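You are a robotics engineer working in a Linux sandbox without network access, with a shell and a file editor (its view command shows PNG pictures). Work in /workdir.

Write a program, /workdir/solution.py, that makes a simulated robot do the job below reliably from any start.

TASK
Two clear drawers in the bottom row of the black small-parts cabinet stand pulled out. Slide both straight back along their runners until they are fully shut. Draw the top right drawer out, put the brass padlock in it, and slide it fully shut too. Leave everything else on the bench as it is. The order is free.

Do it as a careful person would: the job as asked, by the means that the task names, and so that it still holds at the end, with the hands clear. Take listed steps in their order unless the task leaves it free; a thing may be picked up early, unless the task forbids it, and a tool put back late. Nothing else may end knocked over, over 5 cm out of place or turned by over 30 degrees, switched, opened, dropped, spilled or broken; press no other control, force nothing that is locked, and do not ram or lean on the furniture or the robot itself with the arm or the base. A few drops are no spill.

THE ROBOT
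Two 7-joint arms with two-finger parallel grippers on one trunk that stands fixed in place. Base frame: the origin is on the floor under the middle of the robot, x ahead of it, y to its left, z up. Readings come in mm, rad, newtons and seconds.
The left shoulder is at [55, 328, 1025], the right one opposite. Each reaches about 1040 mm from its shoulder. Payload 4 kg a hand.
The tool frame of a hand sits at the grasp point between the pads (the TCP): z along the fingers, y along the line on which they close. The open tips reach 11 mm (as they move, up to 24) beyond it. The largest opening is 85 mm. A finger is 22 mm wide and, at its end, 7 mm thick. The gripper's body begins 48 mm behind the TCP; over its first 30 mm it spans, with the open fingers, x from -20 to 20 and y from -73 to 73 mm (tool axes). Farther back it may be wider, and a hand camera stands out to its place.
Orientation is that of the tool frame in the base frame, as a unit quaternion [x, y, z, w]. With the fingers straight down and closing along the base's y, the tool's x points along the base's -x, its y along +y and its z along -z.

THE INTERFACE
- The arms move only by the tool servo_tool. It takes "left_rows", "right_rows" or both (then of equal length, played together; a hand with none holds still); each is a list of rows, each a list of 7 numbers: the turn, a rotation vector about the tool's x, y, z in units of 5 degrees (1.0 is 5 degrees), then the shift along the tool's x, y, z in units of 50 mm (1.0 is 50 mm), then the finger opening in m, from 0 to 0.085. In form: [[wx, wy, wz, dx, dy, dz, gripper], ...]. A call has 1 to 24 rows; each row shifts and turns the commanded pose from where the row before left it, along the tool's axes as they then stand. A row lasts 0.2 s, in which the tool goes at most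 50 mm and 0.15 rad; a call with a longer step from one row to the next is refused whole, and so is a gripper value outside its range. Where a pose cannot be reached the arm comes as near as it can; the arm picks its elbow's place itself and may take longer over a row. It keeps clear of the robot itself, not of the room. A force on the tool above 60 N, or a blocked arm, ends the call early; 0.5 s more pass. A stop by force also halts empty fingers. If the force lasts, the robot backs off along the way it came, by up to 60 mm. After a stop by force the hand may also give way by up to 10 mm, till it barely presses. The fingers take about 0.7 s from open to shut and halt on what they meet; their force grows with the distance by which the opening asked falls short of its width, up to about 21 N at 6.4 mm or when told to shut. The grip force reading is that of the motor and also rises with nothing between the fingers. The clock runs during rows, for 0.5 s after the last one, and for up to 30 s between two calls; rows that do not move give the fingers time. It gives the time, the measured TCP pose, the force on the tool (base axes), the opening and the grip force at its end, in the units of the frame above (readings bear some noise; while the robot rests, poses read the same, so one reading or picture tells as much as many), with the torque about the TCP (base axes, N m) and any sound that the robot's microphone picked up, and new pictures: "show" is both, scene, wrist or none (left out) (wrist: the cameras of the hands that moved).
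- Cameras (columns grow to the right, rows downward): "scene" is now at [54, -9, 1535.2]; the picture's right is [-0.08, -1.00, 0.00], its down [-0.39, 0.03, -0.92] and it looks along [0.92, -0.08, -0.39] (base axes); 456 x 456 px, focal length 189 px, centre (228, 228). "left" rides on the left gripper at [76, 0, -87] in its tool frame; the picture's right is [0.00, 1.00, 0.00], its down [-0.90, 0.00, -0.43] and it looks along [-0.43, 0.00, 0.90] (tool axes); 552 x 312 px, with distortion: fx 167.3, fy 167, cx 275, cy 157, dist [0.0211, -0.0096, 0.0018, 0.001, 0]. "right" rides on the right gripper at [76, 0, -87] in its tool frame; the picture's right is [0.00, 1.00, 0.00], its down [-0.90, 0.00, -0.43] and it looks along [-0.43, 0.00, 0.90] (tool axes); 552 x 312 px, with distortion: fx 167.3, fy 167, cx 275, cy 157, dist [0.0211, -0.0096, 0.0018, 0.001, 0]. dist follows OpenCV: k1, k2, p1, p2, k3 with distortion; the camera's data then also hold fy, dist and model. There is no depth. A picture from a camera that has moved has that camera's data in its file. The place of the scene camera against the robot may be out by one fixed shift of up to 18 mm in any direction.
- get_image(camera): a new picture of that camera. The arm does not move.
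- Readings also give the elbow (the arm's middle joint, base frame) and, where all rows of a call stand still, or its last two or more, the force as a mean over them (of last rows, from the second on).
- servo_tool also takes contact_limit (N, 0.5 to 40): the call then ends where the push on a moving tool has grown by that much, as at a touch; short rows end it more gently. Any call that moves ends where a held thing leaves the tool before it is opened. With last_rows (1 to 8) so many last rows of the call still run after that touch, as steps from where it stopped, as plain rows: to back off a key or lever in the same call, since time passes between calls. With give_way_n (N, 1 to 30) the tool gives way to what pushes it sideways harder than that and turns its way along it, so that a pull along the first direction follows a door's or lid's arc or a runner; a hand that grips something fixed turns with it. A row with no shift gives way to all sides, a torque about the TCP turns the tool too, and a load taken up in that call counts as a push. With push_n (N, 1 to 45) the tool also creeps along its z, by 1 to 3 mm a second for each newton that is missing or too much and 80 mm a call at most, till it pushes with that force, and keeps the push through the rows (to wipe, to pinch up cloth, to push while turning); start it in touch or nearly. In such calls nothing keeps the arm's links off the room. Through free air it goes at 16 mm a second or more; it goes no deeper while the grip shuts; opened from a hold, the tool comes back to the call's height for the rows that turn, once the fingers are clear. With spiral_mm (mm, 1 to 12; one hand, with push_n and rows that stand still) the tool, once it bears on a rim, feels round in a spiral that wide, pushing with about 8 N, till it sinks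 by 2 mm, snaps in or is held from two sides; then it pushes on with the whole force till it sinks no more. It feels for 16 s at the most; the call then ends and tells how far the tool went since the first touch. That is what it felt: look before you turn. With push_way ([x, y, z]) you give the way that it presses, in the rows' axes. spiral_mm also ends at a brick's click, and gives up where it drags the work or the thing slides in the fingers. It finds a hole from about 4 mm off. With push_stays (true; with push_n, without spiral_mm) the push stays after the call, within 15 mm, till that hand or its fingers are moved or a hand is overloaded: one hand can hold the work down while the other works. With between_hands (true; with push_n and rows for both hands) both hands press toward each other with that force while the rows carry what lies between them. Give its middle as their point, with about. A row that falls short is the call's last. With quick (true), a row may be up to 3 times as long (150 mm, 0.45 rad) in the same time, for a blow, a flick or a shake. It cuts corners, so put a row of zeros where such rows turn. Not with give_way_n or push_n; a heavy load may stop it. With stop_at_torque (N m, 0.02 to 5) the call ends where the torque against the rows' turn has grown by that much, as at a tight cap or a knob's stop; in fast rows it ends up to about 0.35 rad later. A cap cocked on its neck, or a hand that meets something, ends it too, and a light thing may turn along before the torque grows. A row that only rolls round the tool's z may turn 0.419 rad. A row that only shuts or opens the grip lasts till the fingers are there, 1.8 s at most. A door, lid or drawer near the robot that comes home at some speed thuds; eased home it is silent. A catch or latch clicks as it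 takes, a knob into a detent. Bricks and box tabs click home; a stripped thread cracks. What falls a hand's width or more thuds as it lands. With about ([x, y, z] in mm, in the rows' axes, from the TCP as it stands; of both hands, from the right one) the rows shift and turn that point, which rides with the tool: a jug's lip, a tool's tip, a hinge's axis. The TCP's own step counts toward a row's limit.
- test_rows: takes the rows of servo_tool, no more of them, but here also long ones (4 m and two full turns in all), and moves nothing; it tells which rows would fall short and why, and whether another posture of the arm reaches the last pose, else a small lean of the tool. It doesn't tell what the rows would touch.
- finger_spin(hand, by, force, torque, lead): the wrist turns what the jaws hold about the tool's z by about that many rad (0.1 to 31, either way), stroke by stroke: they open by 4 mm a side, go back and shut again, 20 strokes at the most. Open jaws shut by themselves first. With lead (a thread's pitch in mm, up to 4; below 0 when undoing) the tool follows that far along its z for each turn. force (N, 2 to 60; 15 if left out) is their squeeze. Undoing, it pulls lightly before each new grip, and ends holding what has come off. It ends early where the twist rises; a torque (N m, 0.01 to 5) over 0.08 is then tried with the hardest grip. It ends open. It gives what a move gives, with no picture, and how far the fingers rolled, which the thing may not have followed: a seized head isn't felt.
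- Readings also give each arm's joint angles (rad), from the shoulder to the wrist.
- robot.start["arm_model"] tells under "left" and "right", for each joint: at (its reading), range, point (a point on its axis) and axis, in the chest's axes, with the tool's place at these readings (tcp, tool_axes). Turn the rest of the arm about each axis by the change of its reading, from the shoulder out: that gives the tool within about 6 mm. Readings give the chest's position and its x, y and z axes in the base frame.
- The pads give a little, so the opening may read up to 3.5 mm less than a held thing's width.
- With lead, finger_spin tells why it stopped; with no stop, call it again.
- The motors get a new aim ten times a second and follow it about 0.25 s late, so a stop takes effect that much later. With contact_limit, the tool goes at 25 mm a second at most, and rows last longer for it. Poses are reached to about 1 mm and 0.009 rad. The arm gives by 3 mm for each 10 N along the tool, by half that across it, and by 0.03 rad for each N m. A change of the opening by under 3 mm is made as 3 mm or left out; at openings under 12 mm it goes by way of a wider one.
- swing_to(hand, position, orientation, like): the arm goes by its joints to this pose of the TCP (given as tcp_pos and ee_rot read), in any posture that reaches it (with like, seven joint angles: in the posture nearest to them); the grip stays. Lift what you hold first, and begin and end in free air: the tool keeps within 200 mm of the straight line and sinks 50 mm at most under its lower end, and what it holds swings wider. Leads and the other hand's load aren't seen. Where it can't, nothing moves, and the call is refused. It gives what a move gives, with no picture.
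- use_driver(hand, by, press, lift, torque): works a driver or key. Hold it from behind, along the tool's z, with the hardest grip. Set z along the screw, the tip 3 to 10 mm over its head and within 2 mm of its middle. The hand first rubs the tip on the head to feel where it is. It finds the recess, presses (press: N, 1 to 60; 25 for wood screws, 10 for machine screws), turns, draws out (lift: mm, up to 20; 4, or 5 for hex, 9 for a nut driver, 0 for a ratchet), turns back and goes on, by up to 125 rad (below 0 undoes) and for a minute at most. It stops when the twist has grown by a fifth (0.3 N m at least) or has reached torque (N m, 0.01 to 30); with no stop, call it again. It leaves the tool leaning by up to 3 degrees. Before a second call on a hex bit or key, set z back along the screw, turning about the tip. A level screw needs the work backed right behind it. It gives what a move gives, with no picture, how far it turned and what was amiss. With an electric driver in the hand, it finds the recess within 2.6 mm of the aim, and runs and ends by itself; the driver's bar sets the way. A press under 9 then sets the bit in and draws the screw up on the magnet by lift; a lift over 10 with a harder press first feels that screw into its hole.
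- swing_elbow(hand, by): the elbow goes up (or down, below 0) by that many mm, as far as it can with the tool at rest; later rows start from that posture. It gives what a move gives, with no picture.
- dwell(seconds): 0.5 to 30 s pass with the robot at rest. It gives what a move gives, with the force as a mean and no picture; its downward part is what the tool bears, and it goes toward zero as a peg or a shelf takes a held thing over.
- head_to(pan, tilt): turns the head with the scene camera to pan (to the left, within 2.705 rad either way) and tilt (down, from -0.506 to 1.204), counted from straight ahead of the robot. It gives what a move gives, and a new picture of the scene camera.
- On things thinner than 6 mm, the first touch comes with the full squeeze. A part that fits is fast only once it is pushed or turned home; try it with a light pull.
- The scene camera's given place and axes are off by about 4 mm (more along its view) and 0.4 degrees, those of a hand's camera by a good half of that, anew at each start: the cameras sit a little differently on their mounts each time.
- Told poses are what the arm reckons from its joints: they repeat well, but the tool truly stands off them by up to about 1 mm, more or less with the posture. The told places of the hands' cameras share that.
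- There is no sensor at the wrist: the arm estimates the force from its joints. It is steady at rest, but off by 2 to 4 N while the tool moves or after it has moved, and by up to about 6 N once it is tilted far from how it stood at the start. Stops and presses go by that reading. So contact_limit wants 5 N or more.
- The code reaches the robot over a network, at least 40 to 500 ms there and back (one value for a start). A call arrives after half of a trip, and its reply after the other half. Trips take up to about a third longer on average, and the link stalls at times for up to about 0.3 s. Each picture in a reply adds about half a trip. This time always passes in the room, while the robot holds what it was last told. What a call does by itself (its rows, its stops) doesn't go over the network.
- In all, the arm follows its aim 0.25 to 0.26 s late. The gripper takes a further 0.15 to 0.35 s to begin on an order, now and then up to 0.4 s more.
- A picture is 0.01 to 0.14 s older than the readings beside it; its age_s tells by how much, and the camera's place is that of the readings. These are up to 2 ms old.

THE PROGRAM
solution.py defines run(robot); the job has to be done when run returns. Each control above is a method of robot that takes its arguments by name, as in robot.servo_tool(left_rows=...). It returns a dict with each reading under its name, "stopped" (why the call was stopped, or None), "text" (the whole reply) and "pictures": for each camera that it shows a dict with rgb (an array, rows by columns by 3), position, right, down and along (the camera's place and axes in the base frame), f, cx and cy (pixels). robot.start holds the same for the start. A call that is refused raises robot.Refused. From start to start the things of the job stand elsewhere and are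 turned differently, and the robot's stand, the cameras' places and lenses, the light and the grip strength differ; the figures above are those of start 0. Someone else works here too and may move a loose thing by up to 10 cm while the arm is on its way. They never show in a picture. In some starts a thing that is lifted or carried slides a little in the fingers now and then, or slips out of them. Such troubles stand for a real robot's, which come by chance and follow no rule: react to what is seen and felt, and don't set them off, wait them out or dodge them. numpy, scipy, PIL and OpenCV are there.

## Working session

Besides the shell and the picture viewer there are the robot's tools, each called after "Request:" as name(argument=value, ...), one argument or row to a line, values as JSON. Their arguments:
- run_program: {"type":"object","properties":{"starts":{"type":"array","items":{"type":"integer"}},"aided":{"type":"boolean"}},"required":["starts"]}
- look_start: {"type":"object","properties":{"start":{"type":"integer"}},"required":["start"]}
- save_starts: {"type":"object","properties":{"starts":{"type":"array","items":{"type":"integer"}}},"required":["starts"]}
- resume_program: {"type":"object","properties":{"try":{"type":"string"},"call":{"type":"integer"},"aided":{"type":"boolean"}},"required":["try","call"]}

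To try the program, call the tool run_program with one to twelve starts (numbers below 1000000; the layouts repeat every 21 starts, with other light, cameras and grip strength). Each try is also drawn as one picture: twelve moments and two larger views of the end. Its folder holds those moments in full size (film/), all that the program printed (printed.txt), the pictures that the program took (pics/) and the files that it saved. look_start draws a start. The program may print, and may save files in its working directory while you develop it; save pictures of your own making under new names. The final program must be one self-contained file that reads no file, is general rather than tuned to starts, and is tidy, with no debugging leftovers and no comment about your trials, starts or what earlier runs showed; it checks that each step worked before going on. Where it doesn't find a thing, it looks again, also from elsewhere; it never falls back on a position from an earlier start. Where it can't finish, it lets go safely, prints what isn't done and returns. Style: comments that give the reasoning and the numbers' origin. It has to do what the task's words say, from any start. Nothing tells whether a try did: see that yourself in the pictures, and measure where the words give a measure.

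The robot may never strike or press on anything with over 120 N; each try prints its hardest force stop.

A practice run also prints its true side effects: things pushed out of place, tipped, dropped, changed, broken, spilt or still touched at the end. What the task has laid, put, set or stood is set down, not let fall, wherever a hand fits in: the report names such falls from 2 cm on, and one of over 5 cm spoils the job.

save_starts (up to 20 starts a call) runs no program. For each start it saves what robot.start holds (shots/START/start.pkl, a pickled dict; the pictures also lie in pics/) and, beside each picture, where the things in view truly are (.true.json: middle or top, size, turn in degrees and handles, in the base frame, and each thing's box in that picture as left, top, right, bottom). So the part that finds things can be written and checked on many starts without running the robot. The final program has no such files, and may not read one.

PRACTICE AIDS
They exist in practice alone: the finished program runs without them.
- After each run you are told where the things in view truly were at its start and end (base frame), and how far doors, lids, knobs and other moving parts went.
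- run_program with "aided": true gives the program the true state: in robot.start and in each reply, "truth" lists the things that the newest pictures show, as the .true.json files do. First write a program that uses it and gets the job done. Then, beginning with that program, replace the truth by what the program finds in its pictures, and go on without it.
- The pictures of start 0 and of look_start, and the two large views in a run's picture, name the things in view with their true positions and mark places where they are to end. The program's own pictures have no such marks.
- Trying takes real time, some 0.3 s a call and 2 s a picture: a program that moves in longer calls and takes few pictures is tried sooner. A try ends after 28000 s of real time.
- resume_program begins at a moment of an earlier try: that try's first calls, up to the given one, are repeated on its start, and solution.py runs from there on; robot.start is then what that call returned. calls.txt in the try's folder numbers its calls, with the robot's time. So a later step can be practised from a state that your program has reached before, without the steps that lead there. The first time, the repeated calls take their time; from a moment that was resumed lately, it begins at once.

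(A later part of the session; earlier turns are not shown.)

```bash
cd /workdir && cat src/a_head.py src/b_robot.py src/c_body.py
```

```text
"""Shut two drawers of a small-parts cabinet and lock the padlock away in a third.

Lengths are in mm and angles in degrees (joint angles in rad). Points are in the
robot's base frame unless a name or comment says otherwise.
"""
import itertools

import cv2
import numpy as np
from scipy import ndimage, optimize
from scipy.sparse import csgraph
from scipy.spatial.transform import Rotation

UP = np.array([0.0, 0.0, 1.0])
SIDES = ("left", "right")


class Stuck(Exception):
    """A step did not work and cannot be mended where it happened."""


# ------------------------------------------------------------------ the robot

OPEN = 85.0                              # largest opening of the fingers
PAD = 11.0                               # half the width of a finger
TOUCH = 7.0                              # N; the force reading wanders by 4 N in motion
CAMERA_AT = np.array([76.0, 0.0, -87.0])  # hand camera, in the tool frame
CAMERA_DIP = 25.5                        # its view leans this far toward the fingers


def other(side):
    return SIDES[side == "left"]


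def level(heading):
    """The horizontal unit vector of a heading."""
    a = np.radians(heading)
    return np.array([np.cos(a), np.sin(a), 0.0])


def heading_of(vector):
    return np.degrees(np.arctan2(vector[1], vector[0]))


def wrapped(angle, period=360.0):
    return (angle + period / 2) % period - period / 2


def attitude(heading, pitch):
    """Tool axes (columns) with the fingers `pitch` below level and closing level.

    The camera is on top, or ahead when the fingers point straight down.
    """
    p = np.radians(pitch)
    z = level(heading) * np.cos(p) - UP * np.sin(p)
    x = level(heading) * np.sin(p) + UP * np.cos(p)
    return np.column_stack([x, level(heading - 90), z])


def tip_reach(opening):
    """How far the fingertips stand beyond the TCP.

    Each finger swings on a 57.5 mm link, so the tips go from 11 mm when open to
    24 mm when shut.
    """
    return np.sqrt(57.5 ** 2 - (opening / 2 - 5.5) ** 2) - 33.0


def tip_pose(tip, tool, opening):
    """The pose that brings the point between the fingertips to `tip`."""
    return tip - tool[:, 2] * tip_reach(opening), tool


def view_pose(target, distance, heading, dip):
    """The pose that shows a target 12 degrees above the picture's middle, clear of the fingers."""
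    tool = attitude(heading, dip + 12 - CAMERA_DIP)
    return target - distance * attitude(heading, dip)[:, 2] - tool @ CAMERA_AT, tool


def hand_spheres(opening):
    """Spheres (x, y, z, radius; tool frame) round hand and wrist, pads first.

    The sizes are read off pictures of one hand taken with the other's camera.
    """
    tip, half, part = tip_reach(opening), opening / 2, opening / OPEN
    knuckle = np.array([half + 21, tip - 47])
    crank = np.array([52 + 9 * part, -62 - 18 * part])
    links = [np.array([half + 8, tip - 42]), knuckle, (knuckle + crank) / 2, crank]
    signs = list(itertools.product((-1, 1), repeat=2))
    spheres = [(5.5 * i, (half + 3.5) * j, tip - d, 6) for d in (6, 18, 30) for i, j in signs]
    spheres += [(8 * i, y * j, z, 12) for y, z in links for i, j in signs]
    spheres += [(9 * i, (half / 2 + 10) * j, tip / 2 - 56, 12) for i, j in signs]   # inner links
    spheres += [(10 * i, y, -78, 23) for y in (-18, 0, 18) for i in (-1, 1)]  # palm
    spheres += [(80, 0, -96, 21), (55, 0, -113, 10)]                          # camera, stalk
    spheres += [(-41, 6 * i, -98 + 10 * j, 16) for i, j in signs]             # box opposite it
    spheres += [(55, y, -151, 15) for y in (-34, -12, 12, 34)]                # wrist module
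    spheres += [(0, 0, z, 39) for z in (-120, -150, -180, -210)]
    spheres += [(0, 0, -245, 42), (0, 0, -280, 47), (0, 0, -310, 48)]         # wrist joint
    return np.array(spheres, float)


PADS = 12      # so many of the spheres make the two pads


class Arm:
    """Kinematics of one arm. Every method works on many postures at once."""

    def __init__(self, start, side):
        model = start["arm_model"][side]
        chest, axes = np.array(start["chest position"]), np.array(start["chest axes"])
        self.zero = np.array(model["at"])
        self.low, self.high = np.array(model["range"]).T
        self.points = chest + np.array(model["point"]) @ axes
        self.axes = np.array(model["axis"]) @ axes
        self.tcp = chest + np.array(model["tcp"]) @ axes
        self.tool = (np.array(model["tool_axes"]) @ axes).T
        self.shoulder = self.points[1]
        self.upper, self.fore, self.hand = (np.linalg.norm(a - b) for a, b in (
            (self.points[3], self.points[1]), (self.points[5], self.points[3]), (self.tcp, self.points[5])))

    def within_reach(self, places, tools):
        """A quick test: the wrist is short of full stretch, and not over the shoulder's axis."""
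        wrist = places - self.hand * tools[:, :, 2] - self.shoulder
        return (np.linalg.norm(wrist, axis=1) < self.upper + self.fore - 8) & (np.hypot(*wrist.T[:2]) > 100)

    def forward(self, q):
        """TCP, tool axes, and each joint's point and axis for postures q (n x 7)."""
        turned = np.tile(np.eye(3), (len(q), 1, 1))
        shift = np.zeros((len(q), 3))
        points, axes = [], []
        for j in range(7):
            points.append(turned @ self.points[j] + shift)
            axes.append(turned @ self.axes[j])
            turn = Rotation.from_rotvec(axes[j] * (q[:, j:j + 1] - self.zero[j])).as_matrix()
            turned = turn @ turned
            shift = (turn @ (shift - points[j])[..., None])[..., 0] + points[j]
        return turned @ self.tcp + shift, turned @ self.tool, np.stack(points, 1), np.stack(axes, 1)

    def inverse(self, places, tools):
        """Elbow-up postures for tool poses, and which of them are sound.

        The arm is first laid out in the upright plane through shoulder and wrist,
        then damped Newton steps close the rest. A sound posture keeps 0.15 rad
        from every stop, so the arm is also a little short of full stretch.
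        """
        upper, fore = self.upper, self.fore
        wrist = places - self.hand * tools[:, :, 2] - self.shoulder
        span = np.clip(np.linalg.norm(wrist, axis=1), upper - fore + 1, upper + fore - 1)
        q = np.zeros((len(places), 7))
        q[:, 0] = np.arctan2(wrist[:, 1], wrist[:, 0]) * self.axes[0, 2]
        q[:, 1] = (np.arctan2(np.hypot(*wrist.T[:2]), wrist[:, 2])
                   - np.arccos((upper ** 2 + span ** 2 - fore ** 2) / (2 * upper * span)))
        q[:, 3] = np.arccos((span ** 2 - upper ** 2 - fore ** 2) / (2 * upper * fore))
        ahead = np.sum(tools[:, :2, 2] * wrist[:, :2], 1) / np.hypot(*wrist.T[:2])
        q[:, 5] = np.arctan2(ahead, tools[:, 2, 2]) % (2 * np.pi) - q[:, 1] - q[:, 3]
        _, tool, _, axes = self.forward(q)
        q[:, 6] = np.arctan2(np.sum(np.cross(tool[:, :, 0], tools[:, :, 0]) * axes[:, 6], 1),
                             np.sum(tool[:, :, 0] * tools[:, :, 0], 1))
        lever = 300.0     # weighs a turn against a shift: about the hand's length
        for _ in range(25):
            place, tool, points, axes = self.forward(q)
            turn = Rotation.from_matrix(tools @ tool.transpose(0, 2, 1)).as_rotvec()
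            error = np.hstack([(places - place) / lever, turn])
            jacobian = np.concatenate([np.cross(axes, place[:, None] - points) / lever, axes], 2)
            jacobian[:, 2] *= 0.3      # the upper arm's roll lowers the elbow: spare it
            normal = jacobian.transpose(0, 2, 1) @ jacobian + 2e-3 * np.eye(6)
            step = (jacobian @ np.linalg.solve(normal, error[..., None]))[..., 0]
            step[:, 2] *= 0.3
            step /= np.maximum(1.0, np.abs(step).max(1, keepdims=True) / 0.4)
            q = np.clip(q + step, self.low + 0.15, self.high - 0.15)
        return q, np.linalg.norm(error, axis=1) * lever < 1.0

    def posture(self, pose):
        return self.inverse(pose[0][None], pose[1][None])[0][0]

    def spheres(self, q, opening, pose=None):
        """Centres (n x m x 3) and radii of spheres round hand, forearm and upper arm."""
        place, tool, points, _ = self.forward(q)
        if pose is not None:
            place, tool = pose
        hand = hand_spheres(opening)
        centres = [place[:, None] + hand[:, :3] @ tool.transpose(0, 2, 1)]
        parts = np.linspace(0, 1, 7)[1:, None]
        for a, b in ((5, 3), (3, 1)):
            centres.append(points[:, a:a + 1] + parts * (points[:, b:b + 1] - points[:, a:a + 1]))
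        return np.concatenate(centres, 1), np.r_[hand[:, 3], np.full(2 * len(parts), 50.0)]


def between(a, b, count):
    """`count` poses on the straight way from pose a (left out) to pose b."""
    parts = np.arange(1, count + 1)[:, None] / count
    turns = Rotation.from_rotvec(parts * Rotation.from_matrix(a[1].T @ b[1]).as_rotvec())
    return list(zip(a[0] + parts * (b[0] - a[0]), a[1] @ turns.as_matrix()))


def angle_between(tool_a, tool_b):
    return np.degrees(np.arccos(np.clip((np.sum(tool_a * tool_b) - 1) / 2, -1, 1)))


def fine_steps(poses, step, turn):
    """The way through `poses`, cut into steps of at most `step` mm and `turn` degrees."""
    way = [poses[0]]
    for a, b in zip(poses, poses[1:]):
        count = np.ceil(max(np.linalg.norm(b[0] - a[0]) / step, angle_between(a[1], b[1]) / turn, 1))
        way += between(a, b, int(count))
    return way


def stacked(poses):
    return np.array([p[0] for p in poses]), np.array([p[1] for p in poses])


class Picture:
    """One picture with its camera, and a mask of what the robot's arms leave in view."""

    def __init__(self, data, own_spheres, shift=0.0):
        self.rgb = np.asarray(data["rgb"], np.float32)
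        self.place = np.array(data["position"], float) + shift
        self.axes = np.array([data["right"], data["down"], data["along"]], float)
        self.focal = np.array([data["f"], data.get("fy", data["f"])])
        self.middle = np.array([data["cx"], data["cy"]])
        self.lens = np.array(data.get("dist", np.zeros(5)), float)
        self.shade = np.log(self.rgb.mean(2) + 10)      # on a log scale, contrasts hold in any light
        rows, columns = np.indices(self.shade.shape)
        pixels = np.dstack([columns, rows]).reshape(-1, 1, 2).astype(np.float32)
        matrix = np.array([[self.focal[0], 0, self.middle[0]], [0, self.focal[1], self.middle[1]], [0, 0, 1]])
        flat = cv2.undistortPoints(pixels, matrix, self.lens).reshape(*self.shade.shape, 2)
        rays = np.dstack([flat, np.ones_like(self.shade)]) @ self.axes
        self.rays = rays / np.linalg.norm(rays, axis=2, keepdims=True)
        self.clear = np.ones(self.shade.shape, bool)
        for centre, radius in zip(*own_spheres):
            way = centre - self.place
            if np.linalg.norm(way) > radius + 25:      # not the camera's own housing
                self.clear &= self.rays @ way < np.sqrt(way @ way - (radius + 1) ** 2)

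    def pixels(self, points):
        """Where points fall in the picture; far outside it if they are not in view."""
        local = (points - self.place) @ self.axes.T
        depth = np.maximum(local[..., 2], 1e-3)
        x, y = local[..., 0] / depth, local[..., 1] / depth
        k1, k2, p1, p2, k3 = self.lens
        r2 = x * x + y * y
        ahead = r2 < 4.5      # past the picture's corners the lens formula folds back
        r2 = np.minimum(r2, 4.5)
        bend = 1 + r2 * (k1 + r2 * (k2 + r2 * k3))
        bent = np.stack([x * bend + 2 * p1 * x * y + p2 * (r2 + 2 * x * x),
                         y * bend + 2 * p2 * x * y + p1 * (r2 + 2 * y * y)], -1)
        return np.where(ahead[..., None], self.middle + self.focal * bent, -1e3).astype(np.float32)

    def sample(self, layer, points):
        """A layer of this picture at points (rows x columns x 3), and where it holds."""
        at = self.pixels(points)
        values = cv2.remap(np.asarray(layer, np.float32), at, None, cv2.INTER_LINEAR)
        seen = cv2.remap(self.clear.astype(np.float32), at, None, cv2.INTER_LINEAR) > 0.99
        return values, seen


def camera_shift(views):
    """How far a hand camera sits from its told place (tool frame), from its open fingers.

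    The mount is out by a few mm, which matters next to a 22 mm pad. The pads are a
    target at a known place: each has a dark inner face with a lighter outline.
    `views` pairs pictures with the hand's pose.
    """
    edges = (((PAD, 42.5, 2), (PAD, 42.5, -24), (1, 0, 0)), ((-PAD, 42.5, 2), (-PAD, 42.5, -24), (-1, 0, 0)),
             ((6, 42.5, 11), (-6, 42.5, 11), (0, 0, 1)), ((PAD, 43.5, -26.5), (PAD, 47.5, -26.5), (0, 0, 1)))
    light, dark = (np.vstack([(np.linspace(a, b, 8) + sign * np.array(outward)) * (1, finger, 1)
                              for a, b, outward in edges for finger in (-1, 1)]) for sign in (1, -1))
    best = np.zeros(3)
    for span in (np.arange(-10, 10.1, 1.0), np.arange(-1.5, 1.6, 0.25)):
        shifts = best + np.array(list(itertools.product(span, repeat=3)))
        contrast = 0.0
        for picture, (place, tool) in views:
            for points, sign in ((light, 1), (dark, -1)):
                contrast += sign * picture.sample(picture.shade, place + (points - shifts[:, None]) @ tool.T)[0].mean(1)
        best = shifts[np.argmax(contrast)]
    return best


class Body:
    """The robot's controls in terms of poses: (place of the TCP, tool axes as columns)."""

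    def __init__(self, robot):
        self.robot = robot
        self.reply = robot.start
        self.arms = {side: Arm(robot.start, side) for side in SIDES}
        self.asked = {side: OPEN for side in SIDES}
        self.camera_shift = {side: np.zeros(3) for side in SIDES}

    def pose(self, side):
        return (np.array(self.reply[side + "_tcp_pos"], float),
                Rotation.from_quat(self.reply[side + "_ee_rot"]).as_matrix())

    def joints(self, side):
        return np.array(self.reply[side + "_joint angles"], float)

    def opening(self, side):
        return self.reply[side + "_gripper_width"]

    def tip(self, side):
        """The point between the fingertips."""
        place, tool = self.pose(side)
        return place + tool[:, 2] * tip_reach(self.opening(side))

    def spheres(self, side):
        centres, radii = self.arms[side].spheres(
            self.joints(side)[None], self.opening(side), stacked([self.pose(side)]))
        return centres[0], radii

    def picture(self, camera):
        data = self.robot.get_image(camera=camera)["pictures"][camera]
        shift = self.pose(camera)[1] @ self.camera_shift[camera] if camera in SIDES else 0.0
        return Picture(data, [np.concatenate(both) for both in zip(*map(self.spheres, SIDES))], shift)

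    def grip(self, side, opening):
        """Set the fingers and return the opening that they come to."""
        if opening != self.asked[side]:
            self.asked[side] = opening
            self.reply = self.robot.servo_tool(**{side + "_rows": [[0.0] * 6 + [opening / 1000]]})
        return self.opening(side)

    def play(self, side, poses, step, **options):
        """Go straight through poses, `step` mm a row; False if a call is stopped or refused."""
        way = fine_steps([self.pose(side), *poses], step, min(5.0, step / 4))
        rows = [[*(Rotation.from_matrix(a[1].T @ b[1]).as_rotvec(degrees=True) / 5),
                 *(a[1].T @ (b[0] - a[0]) / 50), self.asked[side] / 1000] for a, b in zip(way, way[1:])]
        for first in range(0, len(rows), 24):
            try:
                self.reply = self.robot.servo_tool(**{side + "_rows": rows[first:first + 24]}, **options)
            except self.robot.Refused:
                return False
            if self.reply["stopped"]:
                return False
        return True

    def glide(self, side, poses, step=25.0):
        """Go through free air; False if the hand does not get there."""
        # Rows count from the arm's aim, which lies deeper than a hand that starts in touch.
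        return self.play(side, poses, step) and (
            self.is_at(side, poses[-1]) or self.play(side, poses[-1:], step) and self.is_at(side, poses[-1]))

    def shift(self, side, by):
        place, tool = self.pose(side)
        return self.glide(side, [(place + by, tool)], 15)

    def feel(self, side, pose, step, force=TOUCH):
        """Go toward a pose till something holds the hand; False if nothing does.

        The force is only estimated and may stop the hand in free air, so a touch
        counts once a second try gets no farther. Short rows make that one gentle.
        """
        for attempt in range(6):
            before = self.pose(side)[0]
            if self.play(side, [pose], min(step, 3) if attempt else step, contact_limit=force):
                return False
            if self.has_lost_load() or attempt and np.linalg.norm(self.pose(side)[0] - before) < 2.5:
                break
        return True

    def has_lost_load(self):
        return "left the tool" in (self.reply["stopped"] or "")

    def swing(self, side, pose):
        """Go by the joints to a pose; False if the robot declines or does not get there."""
        try:
            self.reply = self.robot.swing_to(
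                hand=side, position=pose[0].tolist(), like=self.arms[side].posture(pose).tolist(),
                orientation=Rotation.from_matrix(pose[1]).as_quat().tolist())
        except self.robot.Refused:
            return False
        return self.is_at(side, pose)

    def is_at(self, side, pose):
        # Poses are reached to about 1 mm and half a degree; several times that is a miss.
        place, tool = self.pose(side)
        return np.linalg.norm(place - pose[0]) < 5 and angle_between(tool, pose[1]) < 2.5
```

```bash
cd /workdir && cat src/d_cabinet.py src/e_bench.py src/f_lock.py
```

```text
# ---------------------------------------------------------------- the cabinet

# The cabinet's build, measured on pictures of it and by touch.
CABINET = np.array([400.0, 156.0, 300.0])   # width, depth, height
COLUMNS = 97.0 * (np.arange(4) - 1.5)       # drawer middles, to the right of the middle
ROWS = 38.0 + 73.0 * np.arange(4)           # drawer middles, above the bench
FRONT = np.array([88.0, 62.0])              # a drawer's front, flush with the frame when shut
TAB = np.array([56.0, 16.0, 6.0])           # its tab: width, depth, height above the middle
TRAVEL = 125.0                              # a drawer stops this far out
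BARS = -5.5                                 # the dark gaps look as if this far behind the face
FLOOR, RIM = -26.0, 32.0                    # its floor and rim, from its middle


class Cabinet:
    """The cabinet's frame: from the foot of its face to the right, outward and up."""

    def __init__(self, origin, heading):
        self.origin = np.asarray(origin, float)
        self.heading = heading          # the way in which the drawers shut
        self.axes = np.array([level(heading - 90), -level(heading), UP])

    def world(self, right, out, up):
        return self.origin + np.stack(np.broadcast_arrays(right, out, up), -1) @ self.axes

    def local(self, points):
        return (points - self.origin) @ self.axes.T


def face_pattern(step):
    """Grid over the face (right, up) and its look: pale fronts between black bars."""
    right, up = np.meshgrid(np.arange(-194, 195, step), np.arange(2, 295, step))
    inside = np.minimum(FRONT[0] / 2 - np.abs(right[..., None] - COLUMNS).min(2),
                        FRONT[1] / 2 - np.abs(up[..., None] - ROWS).min(2))
    return right, up, np.clip(0.5 + inside / (2 * step), 0, 1).astype(np.float32)


def spot_cabinet(pictures):
    """Try every upright plane within reach for the grid of drawers, in all pictures at once."""
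    step = 6.0
    pattern = face_pattern(step)[2]
    flats = []
    for picture in pictures:
        matrix = np.array([[picture.focal[0], 0, picture.middle[0]],
                           [0, picture.focal[1], picture.middle[1]], [0, 0, 1]])
        flats.append((cv2.undistort(picture.shade, matrix, picture.lens), matrix @ picture.axes, picture.place))
    best = (-1.0, None)
    for heading, distance in itertools.product(np.arange(-90, 91, 7.5), np.arange(150, 1200, 15.0)):
        plane = Cabinet(level(heading) * distance + level(heading + 90) * 1200 + UP * 650, heading)
        score = 0.0
        for flat, camera, place in flats:
            if plane.local(place)[1] > 100:       # only a camera in front of the face sees it
                mapping = camera @ np.column_stack([plane.axes[0] * step, UP * step, plane.origin - place])
                face = cv2.warpPerspective(flat, mapping, (400, 125), borderMode=cv2.BORDER_REPLICATE,
                                           flags=cv2.INTER_LINEAR | cv2.WARP_INVERSE_MAP)
                score = score + cv2.matchTemplate(face, pattern, cv2.TM_CCOEFF_NORMED).clip(0) / len(flats)
        if np.max(score) > best[0]:
            row, column = np.unravel_index(np.argmax(score), np.shape(score)) if np.ndim(score) else (0, 0)
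            best = (np.max(score), Cabinet(plane.world(column * step + 194, 0, row * step - 2), heading))
    return best[1]


def fit_cabinet(cabinet, pictures):
    """Shift and turn the grid till it lies best on the bars; gives it and its correlation."""
    def moved(change):
        return Cabinet(cabinet.world(*change[:3]), cabinet.heading + change[3] / 3.5)   # mm at its ends

    def misfit(change, right, up, pattern, layers):
        points = moved(change).world(right, BARS, up)
        total = count = 0.0
        for picture, layer in zip(pictures, layers):
            values, seen = picture.sample(layer, points)
            if seen.mean() > 0.3:
                total += np.corrcoef(values[seen], pattern[seen])[0, 1] * seen.sum()
                count += seen.sum()
        return -total / max(count, 1)

    for step, blur in ((6.0, 1.2), (2.0, 0.5)):
        layers = [cv2.GaussianBlur(picture.shade, (0, 0), blur) for picture in pictures]
        best = optimize.minimize(misfit, np.zeros(4), (*face_pattern(step), layers), method="Nelder-Mead",
                                 options={"initial_simplex": np.eye(5, 4, -1) * step, "xatol": 0.1, "fatol": 1e-4})
        cabinet = moved(best.x)
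    return cabinet, -best.fun


# ------------------------------------------------------------------ the bench


def compare_with_wood(picture, cabinet):
    """Give a picture the layers `wood` (bare bench), `brass` and `steel` (0 to 1).

    Light and colour cast differ from camera to camera, so each pixel is held against
    the wood around it, as log ratios: warmth (red over blue), yellowness (green over
    the other two) and brightness. Their units are what the wood's grain stays within.
    """
    logs = np.log(cv2.GaussianBlur(picture.rgb, (0, 0), 0.7) + 8)
    colour = logs @ np.array([[1, 0, -1], [-0.5, 1, -0.5], [1 / 3] * 3], np.float32).T
    dip = np.minimum(picture.rays[..., 2:], -0.01)
    lands = cabinet.local(picture.place + picture.rays * (cabinet.origin[2] - picture.place[2]) / dip)
    sample = colour[picture.clear & (np.abs(lands[..., :2] - (-350, 150)) < (650, 300)).all(2)]
    if len(sample) < 1000:
        picture.wood = np.zeros_like(picture.clear)
        picture.yellow = picture.brass = picture.steel = np.zeros_like(picture.shade)
        return
    usual = np.median(sample[sample[:, 0] > np.percentile(sample[:, 0], 80) - 0.15], 0)   # wood is the warm part
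    likely = picture.clear & (np.abs(colour - usual) < (0.25, 0.08, 0.7)).all(2)
    wood = likely & (np.abs(colour - usual - (0.03, 0, 0)) < (0.08, 0.04, 0.4)).all(2)
    for _ in range(4):      # the wood grows out over shadows and sheen, but not over edges
        weight = cv2.GaussianBlur(wood.astype(np.float32), (0, 0), 9)[..., None]
        around = (cv2.GaussianBlur(colour * wood[..., None], (0, 0), 9) + 0.01 * usual) / (weight + 0.01)
        off = (colour - around) / (0.09, 0.04, 0.25)
        wood = likely & (np.linalg.norm(off, axis=2) < 1)
    blobs, _ = ndimage.label(~wood)
    pixel_area = ((cabinet.origin[2] - picture.place[2]) / dip[..., 0] / picture.focal[0]) ** 2
    things = ~wood & (np.bincount(blobs.ravel(), pixel_area.ravel())[blobs] > 200)      # less is a speck of paint
    picture.wood = cv2.morphologyEx(things.astype(np.uint8), cv2.MORPH_CLOSE, np.ones((5, 5), np.uint8)) == 0
    # In these units brass is 3 yellower than the wood and yellow plastic over 5. Where
    # brass mirrors a lamp it is white instead. Steel is 2.7 colder and not yellow.
    warmth, yellowness, brightness = off.transpose(2, 0, 1)
    picture.yellow = np.clip(np.minimum(yellowness - 0.75, 6.0 - yellowness) / 1.5, 0, 1)
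    glare = np.clip(-1.0 - warmth, 0, 1) * np.clip(2 * brightness - 0.6, 0, 1)
    picture.brass = np.maximum(picture.yellow, glare)
    picture.steel = np.clip(-warmth / 2.5, 0, 1) * (1 - picture.yellow)


class Bench:
    """What stands on the bench, as a grid of cells in the cabinet's frame.

    There is no depth, but a cell that a camera sees bare wood through is empty. What
    no picture has cleared counts as filled, so the map errs on the safe side.
    """

    CELL = 5.0
    LOW = np.array([-1000.0, -155.0, 0.0])     # from the wall to beyond the front edge,
    SHAPE = (280, 150, 42)                     # and up past bottles and cans

    def __init__(self, cabinet):
        self.cabinet = cabinet
        self.filled = np.ones(self.SHAPE, bool)
        self.seen_bare = np.zeros(self.SHAPE[:2])
        self.seen = np.zeros(self.SHAPE[:2])
        self.floor = self.LOW + self.CELL * np.dstack([*np.indices(self.SHAPE[:2]), np.zeros(self.SHAPE[:2])])
        self.ground = cabinet.origin + self.floor @ cabinet.axes

    def add(self, picture):
        compare_with_wood(picture, self.cabinet)
        wood, seen = picture.sample(picture.wood, self.ground)
        self.seen += seen
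        self.seen_bare += seen & (wood > 0.5)
        for layer in range(self.SHAPE[2]):
            points = self.ground + UP * self.CELL * layer
            near = np.linalg.norm(points - picture.place, axis=2) < 5.5 * picture.focal[0]      # 5.5 mm a pixel
            wood = cv2.remap(picture.wood.astype(np.uint8), picture.pixels(points), None, cv2.INTER_NEAREST)
            self.filled[..., layer] &= ~(near & (wood > 0))

    def bare(self):
        """The ground that most pictures show as wood; in the others something hides it."""
        return self.seen_bare > 0.5 * self.seen

    def outline(self):
        """The bench top: the convex outline of the largest stretch that is mostly seen bare."""
        labels, _ = ndimage.label(self.bare() & (self.seen_bare >= 2))
        stretch = np.argwhere(labels == 1 + np.argmax(np.bincount(labels.ravel(), minlength=2)[1:]))
        top = np.zeros(self.SHAPE[:2], np.uint8)
        if len(stretch):
            cv2.fillConvexPoly(top, cv2.convexHull(stretch[:, ::-1].astype(np.int32)), 1)
        return top > 0

    def open_drawers(self):
        """The bottom drawers that stand out, and how far: so far they hide the bench."""
        found = {}
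        outs = self.floor[0, :, 1]
        for column, middle in enumerate(COLUMNS):
            lane = np.abs(self.floor[:, 0, 0] - middle) < 25
            bare = (outs > 10) & (self.seen_bare[lane].sum(0) > 0.4 * self.seen[lane].sum(0))
            out = outs[bare].min(initial=TRAVEL)
            if out > 35:      # a shut drawer's tab and shadow hide 15 to 20 mm
                found[column, 0] = out
        return found

    def things(self, leave_out):
        """The filled cells that belong to something standing on the bench.

        The cabinet and its drawers are known better than this, and so is what
        `leave_out` (a mask of the ground) covers. Filled air with no foot under it is
        merely unseen, but for an overhang of a handle's size.
        """
        right, out, _ = self.floor.transpose(2, 0, 1)
        known = leave_out | ((np.abs(right) < CABINET[0] / 2 + 10) & (out < TRAVEL + TAB[1]))
        filled = self.filled & (ndimage.binary_erosion(self.outline(), iterations=2) & ~known)[..., None]
        # The foot of a glossy thing mirrors the wood, so its lowest 40 mm may be missing.
        filled[:, :, :8] = np.logical_or.accumulate(filled[:, :, 7::-1], 2)[:, :, ::-1]
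        standing = np.logical_and.accumulate(filled, 2) & ~self.bare()[..., None]
        things = standing | filled & ndimage.maximum_filter(standing, (9, 9, 1))
        things[:, :, 0] = False
        return things


# ---------------------------------------------------------------- the padlock

LOCK = np.array([36.0, 40.0, 15.0])     # its body: length, width, thickness
SHACKLE = np.array([26.0, 28.0])        # how far the shackle stands out of it, and how wide


class Padlock:
    """A padlock that lies flat: its body's middle on the bench, and its shackle's heading."""

    size = LOCK
    layer = "brass"

    def __init__(self, place, heading):
        self.place, self.heading = np.asarray(place, float), heading
        self.axes = np.array([level(heading), level(heading + 90), UP])

    def world(self, points):
        return self.place + np.asarray(points, float) @ self.axes

    def corners(self):
        """The body's corners and the end of the shackle."""
        body = np.array(list(itertools.product((-0.5, 0.5), (-0.5, 0.5), (0, 1)))) * LOCK
        return self.world([*body, (LOCK[0] / 2 + SHACKLE[0], 0, LOCK[2] / 2)])

    def covers(self, ground, margin):
        along, across, _ = np.moveaxis((ground - self.place) @ self.axes.T, -1, 0)
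        return ((np.abs(along - SHACKLE[0] / 2) < (LOCK[0] + SHACKLE[0]) / 2 + margin)
                & (np.abs(across) < LOCK[1] / 2 + margin))

    def body_likeness(self, picture):
        """How well brass covers the top and ends at the outline (0 to 1), and how much is in view."""
        eye = (picture.place - self.place) @ self.axes.T
        spread = np.linspace(-0.36, 0.36, 9)[:, None]
        top = np.hstack([spread, spread * (-1) ** np.arange(9)[:, None], np.ones((9, 1))]) * self.size
        inner, outer = [], []
        for normal in np.array([(1, 0, 0), (-1, 0, 0), (0, 1, 0), (0, -1, 0)]):
            # On a side that faces the camera the outline is the lower edge.
            height = 0.0 if eye @ normal > self.size @ np.abs(normal) / 2 else self.size[2]
            edge = (normal / 2 + spread * np.cross(UP, normal)) * self.size + UP * height
            inner.append(edge - 2.5 * normal)
            outer.append(edge + 2.5 * normal)
        brass, seen = picture.sample(getattr(picture, self.layer), self.world([top, *inner, *outer]))
        return (brass[1:5] - brass[5:]).mean() * brass[0].mean(), seen.mean()

    def likeness(self, picture):
        """The same with the shackle: steel along it, and none beside it."""
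        bend = np.radians(np.linspace(-110, 110, 9))
        bows = [np.column_stack([LOCK[0] / 2 + SHACKLE[0] - SHACKLE[1] / 2 + radius * np.cos(bend),
                                 radius * np.sin(bend), np.full(9, LOCK[2] / 2)]) for radius in (11, 3, 19)]
        steel, seen = picture.sample(picture.steel, self.world(bows))
        body, body_seen = self.body_likeness(picture)
        return 0.7 * body + 0.3 * (steel[0] - steel[1:].mean(0)).mean(), 0.75 * body_seen + 0.25 * seen.mean()


class Upright(Padlock):
    """A padlock that a fall has left on its side or its base, with its broad faces along its heading."""

    size = np.array([38.0, LOCK[2], 38.0])      # between the two, which differ by 4 mm
    layer = "yellow"                            # so narrow a patch of glare could be anything
    likeness = Padlock.body_likeness


def fit_padlock(place, pictures, kind=Padlock):
    """The padlock that best explains the brass near a place, and its likeness."""
    def misfit(guess):
        lock = kind([*guess[:2], place[2]], guess[2] * 2)      # half degrees weigh about like mm
        likeness, seen = np.array([lock.likeness(picture) for picture in pictures]).T
        return -(likeness * seen).sum() / max(seen.sum(), 1.0)

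    starts = sorted(([*place[:2], heading / 2] for heading in range(0, 360, 15)), key=misfit)
    best = min((optimize.minimize(misfit, start, method="Nelder-Mead", options={
        "initial_simplex": start + 4 * np.eye(4, 3, -1), "xatol": 0.2, "fatol": 1e-3})
        for start in starts[:6]), key=lambda result: result.fun)
    return kind([*best.x[:2], place[2]], wrapped(best.x[2] * 2)), -best.fun


def find_padlocks(bench, pictures, kind=Padlock):
    """Padlocks that these pictures may show on the bench, the likeliest first."""
    total, count = np.zeros(bench.SHAPE[:2]), 0.0
    for picture in pictures:
        brass, seen = picture.sample(getattr(picture, kind.layer), bench.ground + UP * kind.size[2] * 0.7)
        total, count = total + brass * seen, count + seen
    brass = total / np.maximum(count, 1)
    # A patch of the body's size with little brass around it.
    patch = 1.5 * (cv2.blur(brass, (5, 5)) - cv2.blur(brass, (15, 15))) * bench.outline()
    peaks = np.argwhere((patch == ndimage.maximum_filter(patch, 9)) & (patch > 0.35))
    found = []
    for cell in sorted(map(tuple, peaks), key=lambda cell: -patch[cell])[:5]:
        place = bench.ground[cell]
        showing = [picture for picture in pictures if picture.sample(picture.brass, place[None, None])[1].all()]
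        if showing and all(np.linalg.norm(lock.place - place) > LOCK[0] / 2 for lock, _ in found):
            found.append(fit_padlock(place, showing, kind))
    return sorted(found, key=lambda pair: -pair[1])
```

```bash
cd /workdir && cat src/g_room.py src/h_plans.py
```

```text
# --------------------------------------------------------- room for the arms

FREE = 35.0      # room that a swing by the joints wants, as its path is only known roughly
AMPLE = 20.0     # more room than this makes a straight move no safer

# Both are above all that a workbench carries. From its lookout a hand sees what lies
# ahead; parked beside its shoulder, it lets the other arm reach across.
LOOKOUT = {side: (np.array([430.0, 300.0 * sign, 1370.0]), attitude(0, 30)) for side, sign in zip(SIDES, (1, -1))}
PARKED = {side: (np.array([380.0, 520.0 * sign, 1400.0]), attitude(25 * sign, 30)) for side, sign in zip(SIDES, (1, -1))}


def tightness(room):
    """What it costs to have so little room, in the units of all costs below.

    The map makes things some 15 mm bigger than they are, so slightly less than no
    room is still a last resort.
    """
    return np.where(room > -12, np.maximum(AMPLE - room, 0) ** 2 / 15, np.inf)


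def cheapest(plans):
    """The feasible ones of plans that begin with their cost, the cheapest first."""
    return sorted((plan for plan in plans if np.isfinite(plan[0])), key=lambda plan: plan[0])


class Room:
    """How much room an arm has from the cabinet, the bench, its clutter and the other arm."""

    def __init__(self, body, bench, drawers, locks):
        self.body, self.bench, self.cabinet = body, bench, bench.cabinet
        self.drawers = drawers            # (column, row): how far it stands out
        # The padlock is no obstacle. Where it first lay, it hid 12 mm more in slanted views.
        self.things = bench.things(np.any([lock.covers(bench.ground, 0 if later else 12)
                                           for later, lock in enumerate(locks)], 0))
        self.distance = ndimage.distance_transform_edt(~self.things).astype(np.float32) * bench.CELL
        self.open_ground = ndimage.distance_transform_edt(bench.outline() & ~self.things.any(2)) * bench.CELL
        self.parked = {}                  # a few big spheres round each parked arm
        for side, arm in body.arms.items():
            centres, radii = arm.spheres(arm.posture(PARKED[side])[None], OPEN)
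            self.parked[side] = [*zip(centres[0, -20::2], radii[-20::2] + 20), (PARKED[side][0], 130.0)]

    def boxes(self, but_for):
        """Opposite corners, in the cabinet's frame, of everything firm."""
        half, depth, height = CABINET * (0.5, 1, 1)
        boxes = [((-half, -depth, 0), (half, 0, height)),
                 ((-half, -depth, 0), (half, -50, height + 45)),          # what may lie on top
                 ((-5e3, -5e3, -5e3), (5e3, -depth, 5e3))]                # the wall
        boxes += [((COLUMNS[0] - TAB[0] / 2, 0, row + TAB[2] - 2), (COLUMNS[3] + TAB[0] / 2, TAB[1], row + TAB[2] + 2))
                  for row in ROWS]
        boxes += [((COLUMNS[column] - FRONT[0] / 2, 0, ROWS[row] - RIM),
                   (COLUMNS[column] + FRONT[0] / 2, out + TAB[1], ROWS[row] + RIM))
                  for (column, row), out in self.drawers.items() if (column, row) != but_for]
        return np.array(boxes, float)

    def cells(self, local):
        """The map's nearest cells to points in the cabinet's frame, and how far off they are."""
        cells = (local - self.bench.LOW) / self.bench.CELL
        inside = np.clip(np.round(cells), 0, np.array(self.bench.SHAPE) - 1).astype(int)
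        return tuple(np.moveaxis(inside, -1, 0)), np.linalg.norm(cells - inside, axis=-1) * self.bench.CELL

    def of_postures(self, side, postures, opening, pose=None, touching=False, but_for=None, load=None):
        """The room in each posture; far below zero where something firm is in the way.

        With `touching` the pads may meet firm things; else the hand also keeps above
        the padlock, wherever that is. `load` holds points in the tool frame.
        """
        centres, radii = self.body.arms[side].spheres(postures, opening, pose)
        if load is not None:
            centres = np.concatenate([centres, pose[0][:, None] + load @ pose[1].transpose(0, 2, 1)], 1)
            radii = np.r_[radii, np.full(len(load), 3.0)]
        local = self.cabinet.local(centres)
        firm = local[..., 2] - (0 if touching else 2 * LOCK[2])            # the bench top
        for low, high in self.boxes(but_for):
            firm = np.minimum(firm, np.linalg.norm(local - np.clip(local, low, high), axis=2))
        for centre, radius in self.parked[other(side)]:
            firm = np.minimum(firm, np.linalg.norm(centres - centre, axis=2) - radius)
        firm = np.minimum(firm, np.hypot(centres[..., 0], centres[..., 1]) - 150)      # the trunk
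        firm = (firm - radii)[:, PADS * touching:].min(1)
        cells, beyond = self.cells(local)
        loose = (np.hypot(self.distance[cells], beyond) - radii).min(1)
        # Firm things are known to 3 mm and the clutter only roughly, hence the 10 mm in their favour.
        return np.where(firm < 3, firm - 100, np.minimum(loose, firm + 10))

    def of_ways(self, side, ways, opening, **options):
        """The least room along each way (poses joined by straight moves); minus infinity if out of reach."""
        arm = self.body.arms[side]
        rooms = np.full(len(ways), -np.inf)
        hopeful = [i for i, way in enumerate(ways) if arm.within_reach(*stacked(way)).all()]
        for batch in (hopeful[first:first + 500] for first in range(0, len(hopeful), 500)):      # spares memory
            fine = [fine_steps(ways[i], 25.0, 10.0) for i in batch]
            pose = stacked([step for way in fine for step in way])
            postures, sound = arm.inverse(*pose)
            room = np.where(sound & arm.within_reach(*pose),
                            self.of_postures(side, postures, opening, pose, **options), -np.inf)
            rooms[batch] = np.minimum.reduceat(room, np.cumsum([0] + [len(way) for way in fine[:-1]]))
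        return rooms

    def stand_off(self, side, pose, opening, free=FREE + 5, **options):
        """The nearest pose with so much free air and a good straight way to this one, or None."""
        place, tool = pose
        back = level(heading_of(tool[:, 1]) - 90)
        out = self.cabinet.axes[1]
        # A flatter hand reaches higher, so some of the poses also raise the fingers.
        flatter = tool @ Rotation.from_rotvec([0, 25, 0], degrees=True).as_matrix()
        ends = [(place + distance * way / np.linalg.norm(way), end_tool)
                for end_tool in (tool, flatter) for distance in (1, 50, 100, 150, 210)
                for way in (UP, UP + 0.5 * back, UP + 0.5 * out, -tool[:, 2], out)]
        ways = [[fine_steps([pose, end], 15.0, 5.0)[1], end] for end in ends]      # the pose itself is given
        costs = tightness(self.of_ways(side, ways, opening, touching=True, **options)) + 0.05 * np.arange(len(ends))
        costs[self.of_ways(side, [[end] for end in ends], opening) < free] = np.inf
        return ends[np.argmin(costs)] if np.isfinite(costs.min()) else None

    def route(self, side, pose, direct):
        """The poses by which to swing to this one, and the room on that route.

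        Where the plain swing is tight or not wanted, the route is the cheapest one
        through free poses near its two ends and high over the bench.
        """
        body, arm = self.body, self.body.arms[side]
        for roundabout in (False, True)[not direct:]:
            stops = [*(self.vias(side, body.pose(side), pose) if roundabout else ()), pose]
            postures = np.vstack([body.joints(side), arm.inverse(*stacked(stops))[0]])
            paths = np.linspace(postures[:, None], postures[None], 20, axis=2)      # from each to each
            rooms = np.array([self.of_postures(side, np.vstack(row), body.opening(side)) for row in paths])
            rooms = rooms.reshape(paths.shape[:3])
            # A tight start is not held against a swing that only gains room from there.
            losing = rooms < np.maximum.accumulate(rooms, 2) - 2
            rooms = np.minimum(np.where(losing, rooms, np.inf).min(2), rooms[..., -1])
            costs = 1 + np.abs(postures[:, None] - postures).max(2) + np.maximum(FREE + 2 - rooms, 0) ** 2 / 4
            costs[0, -1] += 0 if direct else 1e3
            before = csgraph.dijkstra(costs, indices=0, return_predecessors=True)[1]
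            route = [len(stops)]
            while route[0]:
                route.insert(0, before[route[0]])
            room = rooms[route[:-1], route[1:]].min()
            if room > FREE:
                break
        return [stops[i - 1] for i in route[1:]], room

    def vias(self, side, *ends):
        """Poses in free air by which a swing between these ends may go."""
        vias = [LOOKOUT[side], PARKED[side]]
        for place, tool in ends:
            heading = heading_of(tool[:, 1]) + 90
            ways = (self.cabinet.axes[1], -level(heading))
            near = [(place + up * UP + aside * way, end_tool) for end_tool in (tool, attitude(heading, 35))
                    for up, aside in ((0, 120), (100, 100), (200, 100)) for way in ways]
            near += [(place + up * UP, attitude(heading, 35)) for up in (60, 120, 240)]
            vias += itertools.compress(near, self.of_ways(side, [[via] for via in near], OPEN) > FREE)
        return vias

    def hazard(self, way):
        """What it costs that a slip on this way would come from high up, over things or near the edge."""
        places = stacked(way)[0]
        local = self.cabinet.local(np.vstack([np.linspace(a, b, 1 + int(np.linalg.norm(b - a) / 15), endpoint=False)
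                                              for a, b in zip(places, places[1:])]))
        scatter = 30 + 0.55 * local[:, 2]      # the padlock's half length, and how far it may bounce
        near = np.clip(1 - self.open_ground[self.cells(local)[0][:2]] / scatter, 0, 1)
        return np.sum(2 * near ** 2 + local[:, 2] / 2000)


# ---------------------------------------------------------------------- plans

TOP_RIGHT = (3, 3)


def plan_pushes(room, drawer):
    """Plans (cost, side, start, end, away) to push a drawer home by its tab with shut fingertips.

    A steep hand clears the clutter in front; a flat or slanted one reaches farther.
    Past 45 degrees the camera would come to the face before the fingers.
    """
    cabinet, (column, row) = room.cabinet, drawer
    ways, costs = [], []
    for slant, last, aside in itertools.product(range(-45, 46, 15), (15, 25, 35, 42), (-14, 0, 14)):
        for first in {last, 42}:
            ways.append([tip_pose(cabinet.world(COLUMNS[column] + aside, TAB[1] + out, ROWS[row] + TAB[2] + up),
                                  attitude(cabinet.heading + slant, pitch), 0)
                         for out, up, pitch in ((room.drawers[drawer] + 25, 1, first), (0, 1, last), (40, 8, last))])
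            costs.append(0.15 * abs(slant) + 0.1 * abs(aside) + 0.1 * (first - last) + 0.05 * abs(last - 25))
    deeper = [[*way[:2], (way[1][0] - cabinet.axes[1] * 4, way[1][1]), way[2]] for way in ways]
    return cheapest((cost, side, *way) for side in SIDES for way, cost in zip(
        ways, costs + tightness(room.of_ways(side, deeper, 0, touching=True, but_for=drawer))))


def plan_pulls(room, drawer):
    """Plans (cost, side, before, at the tab, drawn out) to draw a drawer out by its tab's two ends."""
    cabinet, (column, row) = room.cabinet, drawer
    now = room.drawers.get(drawer, 0.0)
    ways = []
    for pitch in (10, 20, 0, 30):
        # A pitched pad leads with its upper corner: that goes near the tab's height, 5 mm from the face.
        lean = np.sin(np.radians(pitch))
        ways.append([tip_pose(cabinet.world(COLUMNS[column], 5 + PAD * lean + out, ROWS[row] + TAB[2] - 8 * lean),
                              attitude(cabinet.heading, pitch), TAB[0]) for out in (now + 45, now, TRAVEL + 10, TRAVEL + 50)])
    return cheapest((cost, side, *way[:3]) for side in SIDES for way, cost in zip(
        ways, np.arange(len(ways)) + tightness(room.of_ways(side, ways, OPEN, touching=True, but_for=drawer))))


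# Where two pads find opposite holds on a flat padlock: the hand's heading from the
# shackle's, the width, the middle between the holds, and a cost for being less sure.
HOLDS = [(0, 40, (0, 0), 0), (180, 40, (0, 0), 0),                           # the body's sides
         (90, 62, (13, 0), 3), (-90, 62, (13, 0), 3),                        # its base and the shackle
         (42, 54, (0, 0), 6), (-42, 54, (0, 0), 6),                          # two corners
         (67, 65, (12.5, 7), 8), (-113, 65, (12.5, 7), 8),                   # a corner and the shackle
         (-67, 65, (12.5, -7), 8), (113, 65, (12.5, -7), 8)]
PLAY = (22, 11)                                      # between open fingers and a padlock known to 2 mm
PICK_PITCHES = (30, 37, 45, 55, 65, 75, 85, 95)      # flatter, the wrist would graze the bench


class Grasp:
    """A way to hold the padlock, wherever it lies.

    `ahead` moves the pads along the hand's heading. To clear a neighbour, the fingers may
    come with less `play`, or a little `askew`: the padlock then turns square as they close.
    """

    def __init__(self, hold, pitch, ahead=0.0, askew=0.0, play=PLAY[0]):
        turn, self.width, self.middle, cost = hold
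        self.turn, self.pitch, self.ahead = turn + askew, pitch, ahead
        self.opening = min(self.width + play + 0.5 * abs(askew), OPEN)      # askew, it is that much wider
        self.cost = cost + 0.4 * abs(askew) + 0.2 * (PLAY[0] - play) + 0.04 * abs(pitch - 55)
        self.held = Grasp(hold, pitch, ahead) if askew else self
        lock = Padlock(np.zeros(3), 0.0)
        place, tool = self.held.pose(lock)
        self.load = (lock.corners() - place) @ tool      # the padlock's corners in the tool frame

    def pose(self, lock):
        """The pads' lowest corners end 2 mm over the bench. Slanted pads bear behind their tips."""
        heading, slant = lock.heading + self.turn, np.cos(np.radians(self.pitch))
        tip = lock.world((*self.middle, 2 + PAD * abs(slant))) + level(heading) * (self.ahead + 12 * slant)
        return tip_pose(tip, attitude(heading, self.pitch), self.width)

    def above(self, lock, height):
        """Up from the grasp and a little back, from where the hand's camera sees the padlock."""
        place, tool = self.pose(lock)
        return place + (UP - 0.35 * level(lock.heading + self.turn)) * height, tool

    def way(self, lock):
        return [self.above(lock, 90), self.pose(lock)]

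    def hang(self, pitch):
        """How far the held padlock hangs below the fingertips when the hand has this pitch."""
        tool = attitude(0, pitch)
        fingers = tool[2, 2] * tip_reach(self.width) - PAD * abs(tool[2, 0])
        return fingers - (self.load @ tool[2]).min()


def finger_gap(pitch):
    """How far over a drawer's floor the fingertips stay when their links rest on its rims (by touch)."""
    return RIM - FLOOR - 45 * np.sin(np.radians(pitch))


def plan_releases(room, side):
    """For each pitch that this hand can have in the top right drawer: the poses over it and in it."""
    cabinet, (column, row) = room.cabinet, TOP_RIGHT
    releases = {}
    for pitch in (40, 45, 50, 55, 60, 65):
        # Halfway out, the padlock clears both the face and the drawer's front, however it is held.
        # Over the rim there is room for a padlock that has slid and hangs straight down.
        low = ROWS[row] + FLOOR + finger_gap(pitch) + PAD * np.cos(np.radians(pitch))
        ways = [[tip_pose(cabinet.world(COLUMNS[column], TRAVEL / 2, up), attitude(cabinet.heading, tilt), LOCK[1])
                 for up, tilt in ((ROWS[row] + RIM + 60, pitch - less), (low, pitch), (low - 8, pitch))]
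                for less in (0, 6, 12, 18)]
        sound = room.of_ways(side, ways, LOCK[1], touching=True, but_for=TOP_RIGHT) > 0
        if sound.any():
            releases[pitch] = ways[np.argmax(sound)]
    return releases


def stowing_grasps(room):
    """Grasps that fit the drawer: (cost, side, grasp, release), the cost being for the padlock's last drop.

    Only the hold across the body leaves the fingers room to open in there. They cannot
    reach the floor, so the hand changes its pitch on the way: one end of the padlock
    then hangs down and is set on the floor. The pads go toward the other end.
    """
    found = []
    for side in SIDES:
        releases = plan_releases(room, side)
        for hold, pitch in itertools.product(HOLDS[:2], PICK_PITCHES):
            options = []
            for release_pitch, release in releases.items():
                grasp = Grasp(hold, pitch, 6.0 * np.sign(pitch - release_pitch) + (3 if hold[0] == 0 else -3))
                drop = max(finger_gap(release_pitch) - grasp.hang(release_pitch), 0.0)
                if abs(pitch - release_pitch) <= 50:      # steeper, the padlock might stay upright
                    options.append((0.5 * drop + 2 * max(drop - 16, 0), side, grasp, release))
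            found += cheapest(options)[:1]
    return found


def plan_carry(room, side, grasp, ways):
    """The cost of the best of these ways to carry the padlock, and that way."""
    best = (np.inf, None)
    ways = cheapest((room.hazard(way), way) for way in ways)
    while ways and ways[0][0] < best[0]:
        (hazards, batch), ways = zip(*ways[:20]), ways[20:]
        costs = np.array(hazards) + tightness(room.of_ways(side, batch, grasp.width, touching=True, load=grasp.load))
        best = min(best, (costs.min(), batch[np.argmin(costs)]), key=lambda pair: pair[0])
    return best


def detours(a, b):
    """Poses halfway from a to b: on the straight line, and to either side of it."""
    place, tool = between(a, b, 2)[0]
    return [(place + aside * level(heading_of(b[0] - a[0]) + 90), tool) for aside in (0, -70, 70, -140, 140)]


def off_the_face(cabinet, lock):
    """Where a padlock at the cabinet's foot is drawn to as it rises, so as not to catch under a tab."""
    short = TAB[1] + 14 - cabinet.local(lock.corners())[:, 1].min()
    return Padlock(lock.place + np.clip(short, 0, 30) * cabinet.axes[1], lock.heading)


def ways_to_rest(cabinet, grasp, lock, rest):
    """Up, across the bench and down to just over another place on it."""
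    ways, lock = [], off_the_face(cabinet, lock)
    for height in (30, 60, 100, 140, 200):
        start, end = grasp.above(lock, height), grasp.held.above(rest, height)
        ways += [[grasp.above(lock, 25), start, via, end, grasp.held.above(rest, 25)] for via in detours(start, end)]
    return ways


def ways_to_drawer(cabinet, grasp, lock, over):
    """Across the bench to a place beside or before the open drawer, up, and over it.

    Close to the face is farthest from the clutter, and a flat hand reaches there best.
    """
    ways, lock = [], off_the_face(cabinet, lock)
    for height, aside, tool in itertools.product((45, 90, 140, 200, 270), ((-125, 20), (-200, 30), (0, 150)),
                                                 (over[1], attitude(cabinet.heading, 30))):
        high = (over[0] + cabinet.axes[:2].T @ aside, tool)
        low = (high[0] - UP * (cabinet.local(high[0])[2] - height - 30), tool)
        lifted = [grasp.above(lock, 25), grasp.above(lock, min(height, 90))]
        if height > 90:      # a steep hand does not reach that high
            lifted.append((lifted[1][0] + UP * (height - 90), attitude(lock.heading + grasp.turn, min(grasp.pitch, 60))))
        ways += [[*lifted, via, low, high, over] for via in detours(lifted[-1], low)]
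    return ways


def finish(begun, complete, most, least_more):
    """Complete begun plans, the cheapest first, till no other can win; each adds at least so much cost."""
    done = []
    for plan in cheapest(begun)[:most]:
        if done and done[0][0] < plan[0] + least_more:
            break
        done = cheapest([*done, complete(*plan)])
    return done


def plan_stowing(room, lock, grasps):
    """Plans (cost, side, grasp, way, release) that take the padlock from where it lies into the drawer."""
    def complete(cost, side, grasp, release):
        carrying, way = plan_carry(room, side, grasp, ways_to_drawer(room.cabinet, grasp, lock, release[0]))
        return cost + carrying, side, grasp, way, release

    begun = []
    for side in SIDES:
        own = [entry for entry in grasps if entry[1] == side]
        rooms = room.of_ways(side, [grasp.way(lock) for _, _, grasp, _ in own], LOCK[1] + PLAY[0], touching=True)
        begun += [(entry[0] + cost, *entry[1:]) for entry, cost in zip(own, tightness(rooms))]
    return finish(begun, complete, 4, 8)


def plan_fetching(room, lock):
    """Plans (cost, side, grasp) that pick the padlock up in any way: the best for each hand and hold."""
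    plans = []
    for side, hold in itertools.product(SIDES, HOLDS):
        options = []
        for askew, play in itertools.product((0, -10, 10), PLAY):
            grasps = [Grasp(hold, pitch, 0.0, askew, play) for pitch in PICK_PITCHES[:-1]]
            rooms = room.of_ways(side, [grasp.way(lock) for grasp in grasps], grasps[0].opening, touching=True)
            options += [(cost + grasp.cost, side, grasp) for cost, grasp in zip(tightness(rooms), grasps)]
        plans += cheapest(options)[:1]
    return cheapest(plans)


def plan_rests(room, grasps):
    """Ways (cost, padlock) in which it could lie on bare wood for a hand to stow it from there."""
    bench = room.bench
    bare = ndimage.distance_transform_edt(bench.bare() & ~room.things.any(2)) * bench.CELL
    inland = ndimage.distance_transform_edt(bench.outline()) * bench.CELL
    # The padlock reaches 45 mm from its body's middle; from the edge it keeps a hand's width.
    cells = [tuple(7 * cell) for cell in np.argwhere(((bare > 45) & (inland > 80))[::7, ::7])]
    rests = [Padlock(bench.ground[cell], heading) for cell in cells for heading in range(0, 360, 20)]
    costs = np.full(len(rests), np.inf)
    for cost, side, grasp, _ in cheapest(grasps):
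        # The padlock may settle a few mm off, so the hand needs reach and room to spare.
        hopeful = np.flatnonzero(costs > cost)
        if len(hopeful):
            hopeful = hopeful[room.body.arms[side].within_reach(*stacked([grasp.above(rests[i], 130) for i in hopeful]))]
        rooms = room.of_ways(side, [[grasp.pose(rests[i])] for i in hopeful], grasp.opening, touching=True)
        costs[hopeful] = np.minimum(costs[hopeful], cost + tightness(np.where(rooms > 8, rooms - 3, -np.inf)))
    edges = np.repeat([0.08 * max(140 - inland[cell], 0) for cell in cells], 18)
    return cheapest(zip(costs, edges, rests))


def plan_moving(room, lock, grasps):
    """Plans (cost, side, grasp, way, rest) that lay the padlock where it can be stowed from."""
    def complete(_, cost, side, grasp, rest):
        carrying, way = plan_carry(room, side, grasp, ways_to_rest(room.cabinet, grasp, lock, rest))
        stowing = plan_stowing(room, rest, grasps) if way else []
        return cost + carrying + (stowing[0][0] if stowing else np.inf), side, grasp, way, rest

    rests = plan_rests(room, grasps)
    begun = {}
    for fetching, side, grasp in plan_fetching(room, lock)[:6]:
        rooms = room.of_ways(side, [[grasp.held.pose(rest)] for _, _, rest in rests], grasp.opening, touching=True)
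        for (taking, edge, rest), setting in zip(rests, tightness(rooms - 3)):
            cost = fetching + edge + setting + 0.02 * abs(wrapped(rest.heading - lock.heading))
            guess = cost + taking + 0.01 * np.linalg.norm(rest.place - lock.place)
            patch = (side, *np.round(rest.place[:2] / 80))       # neighbours would fare alike
            if guess < begun.get(patch, [np.inf])[0]:
                begun[patch] = (guess, cost, side, grasp, rest)
    return finish(begun.values(), complete, 10, 12)
```

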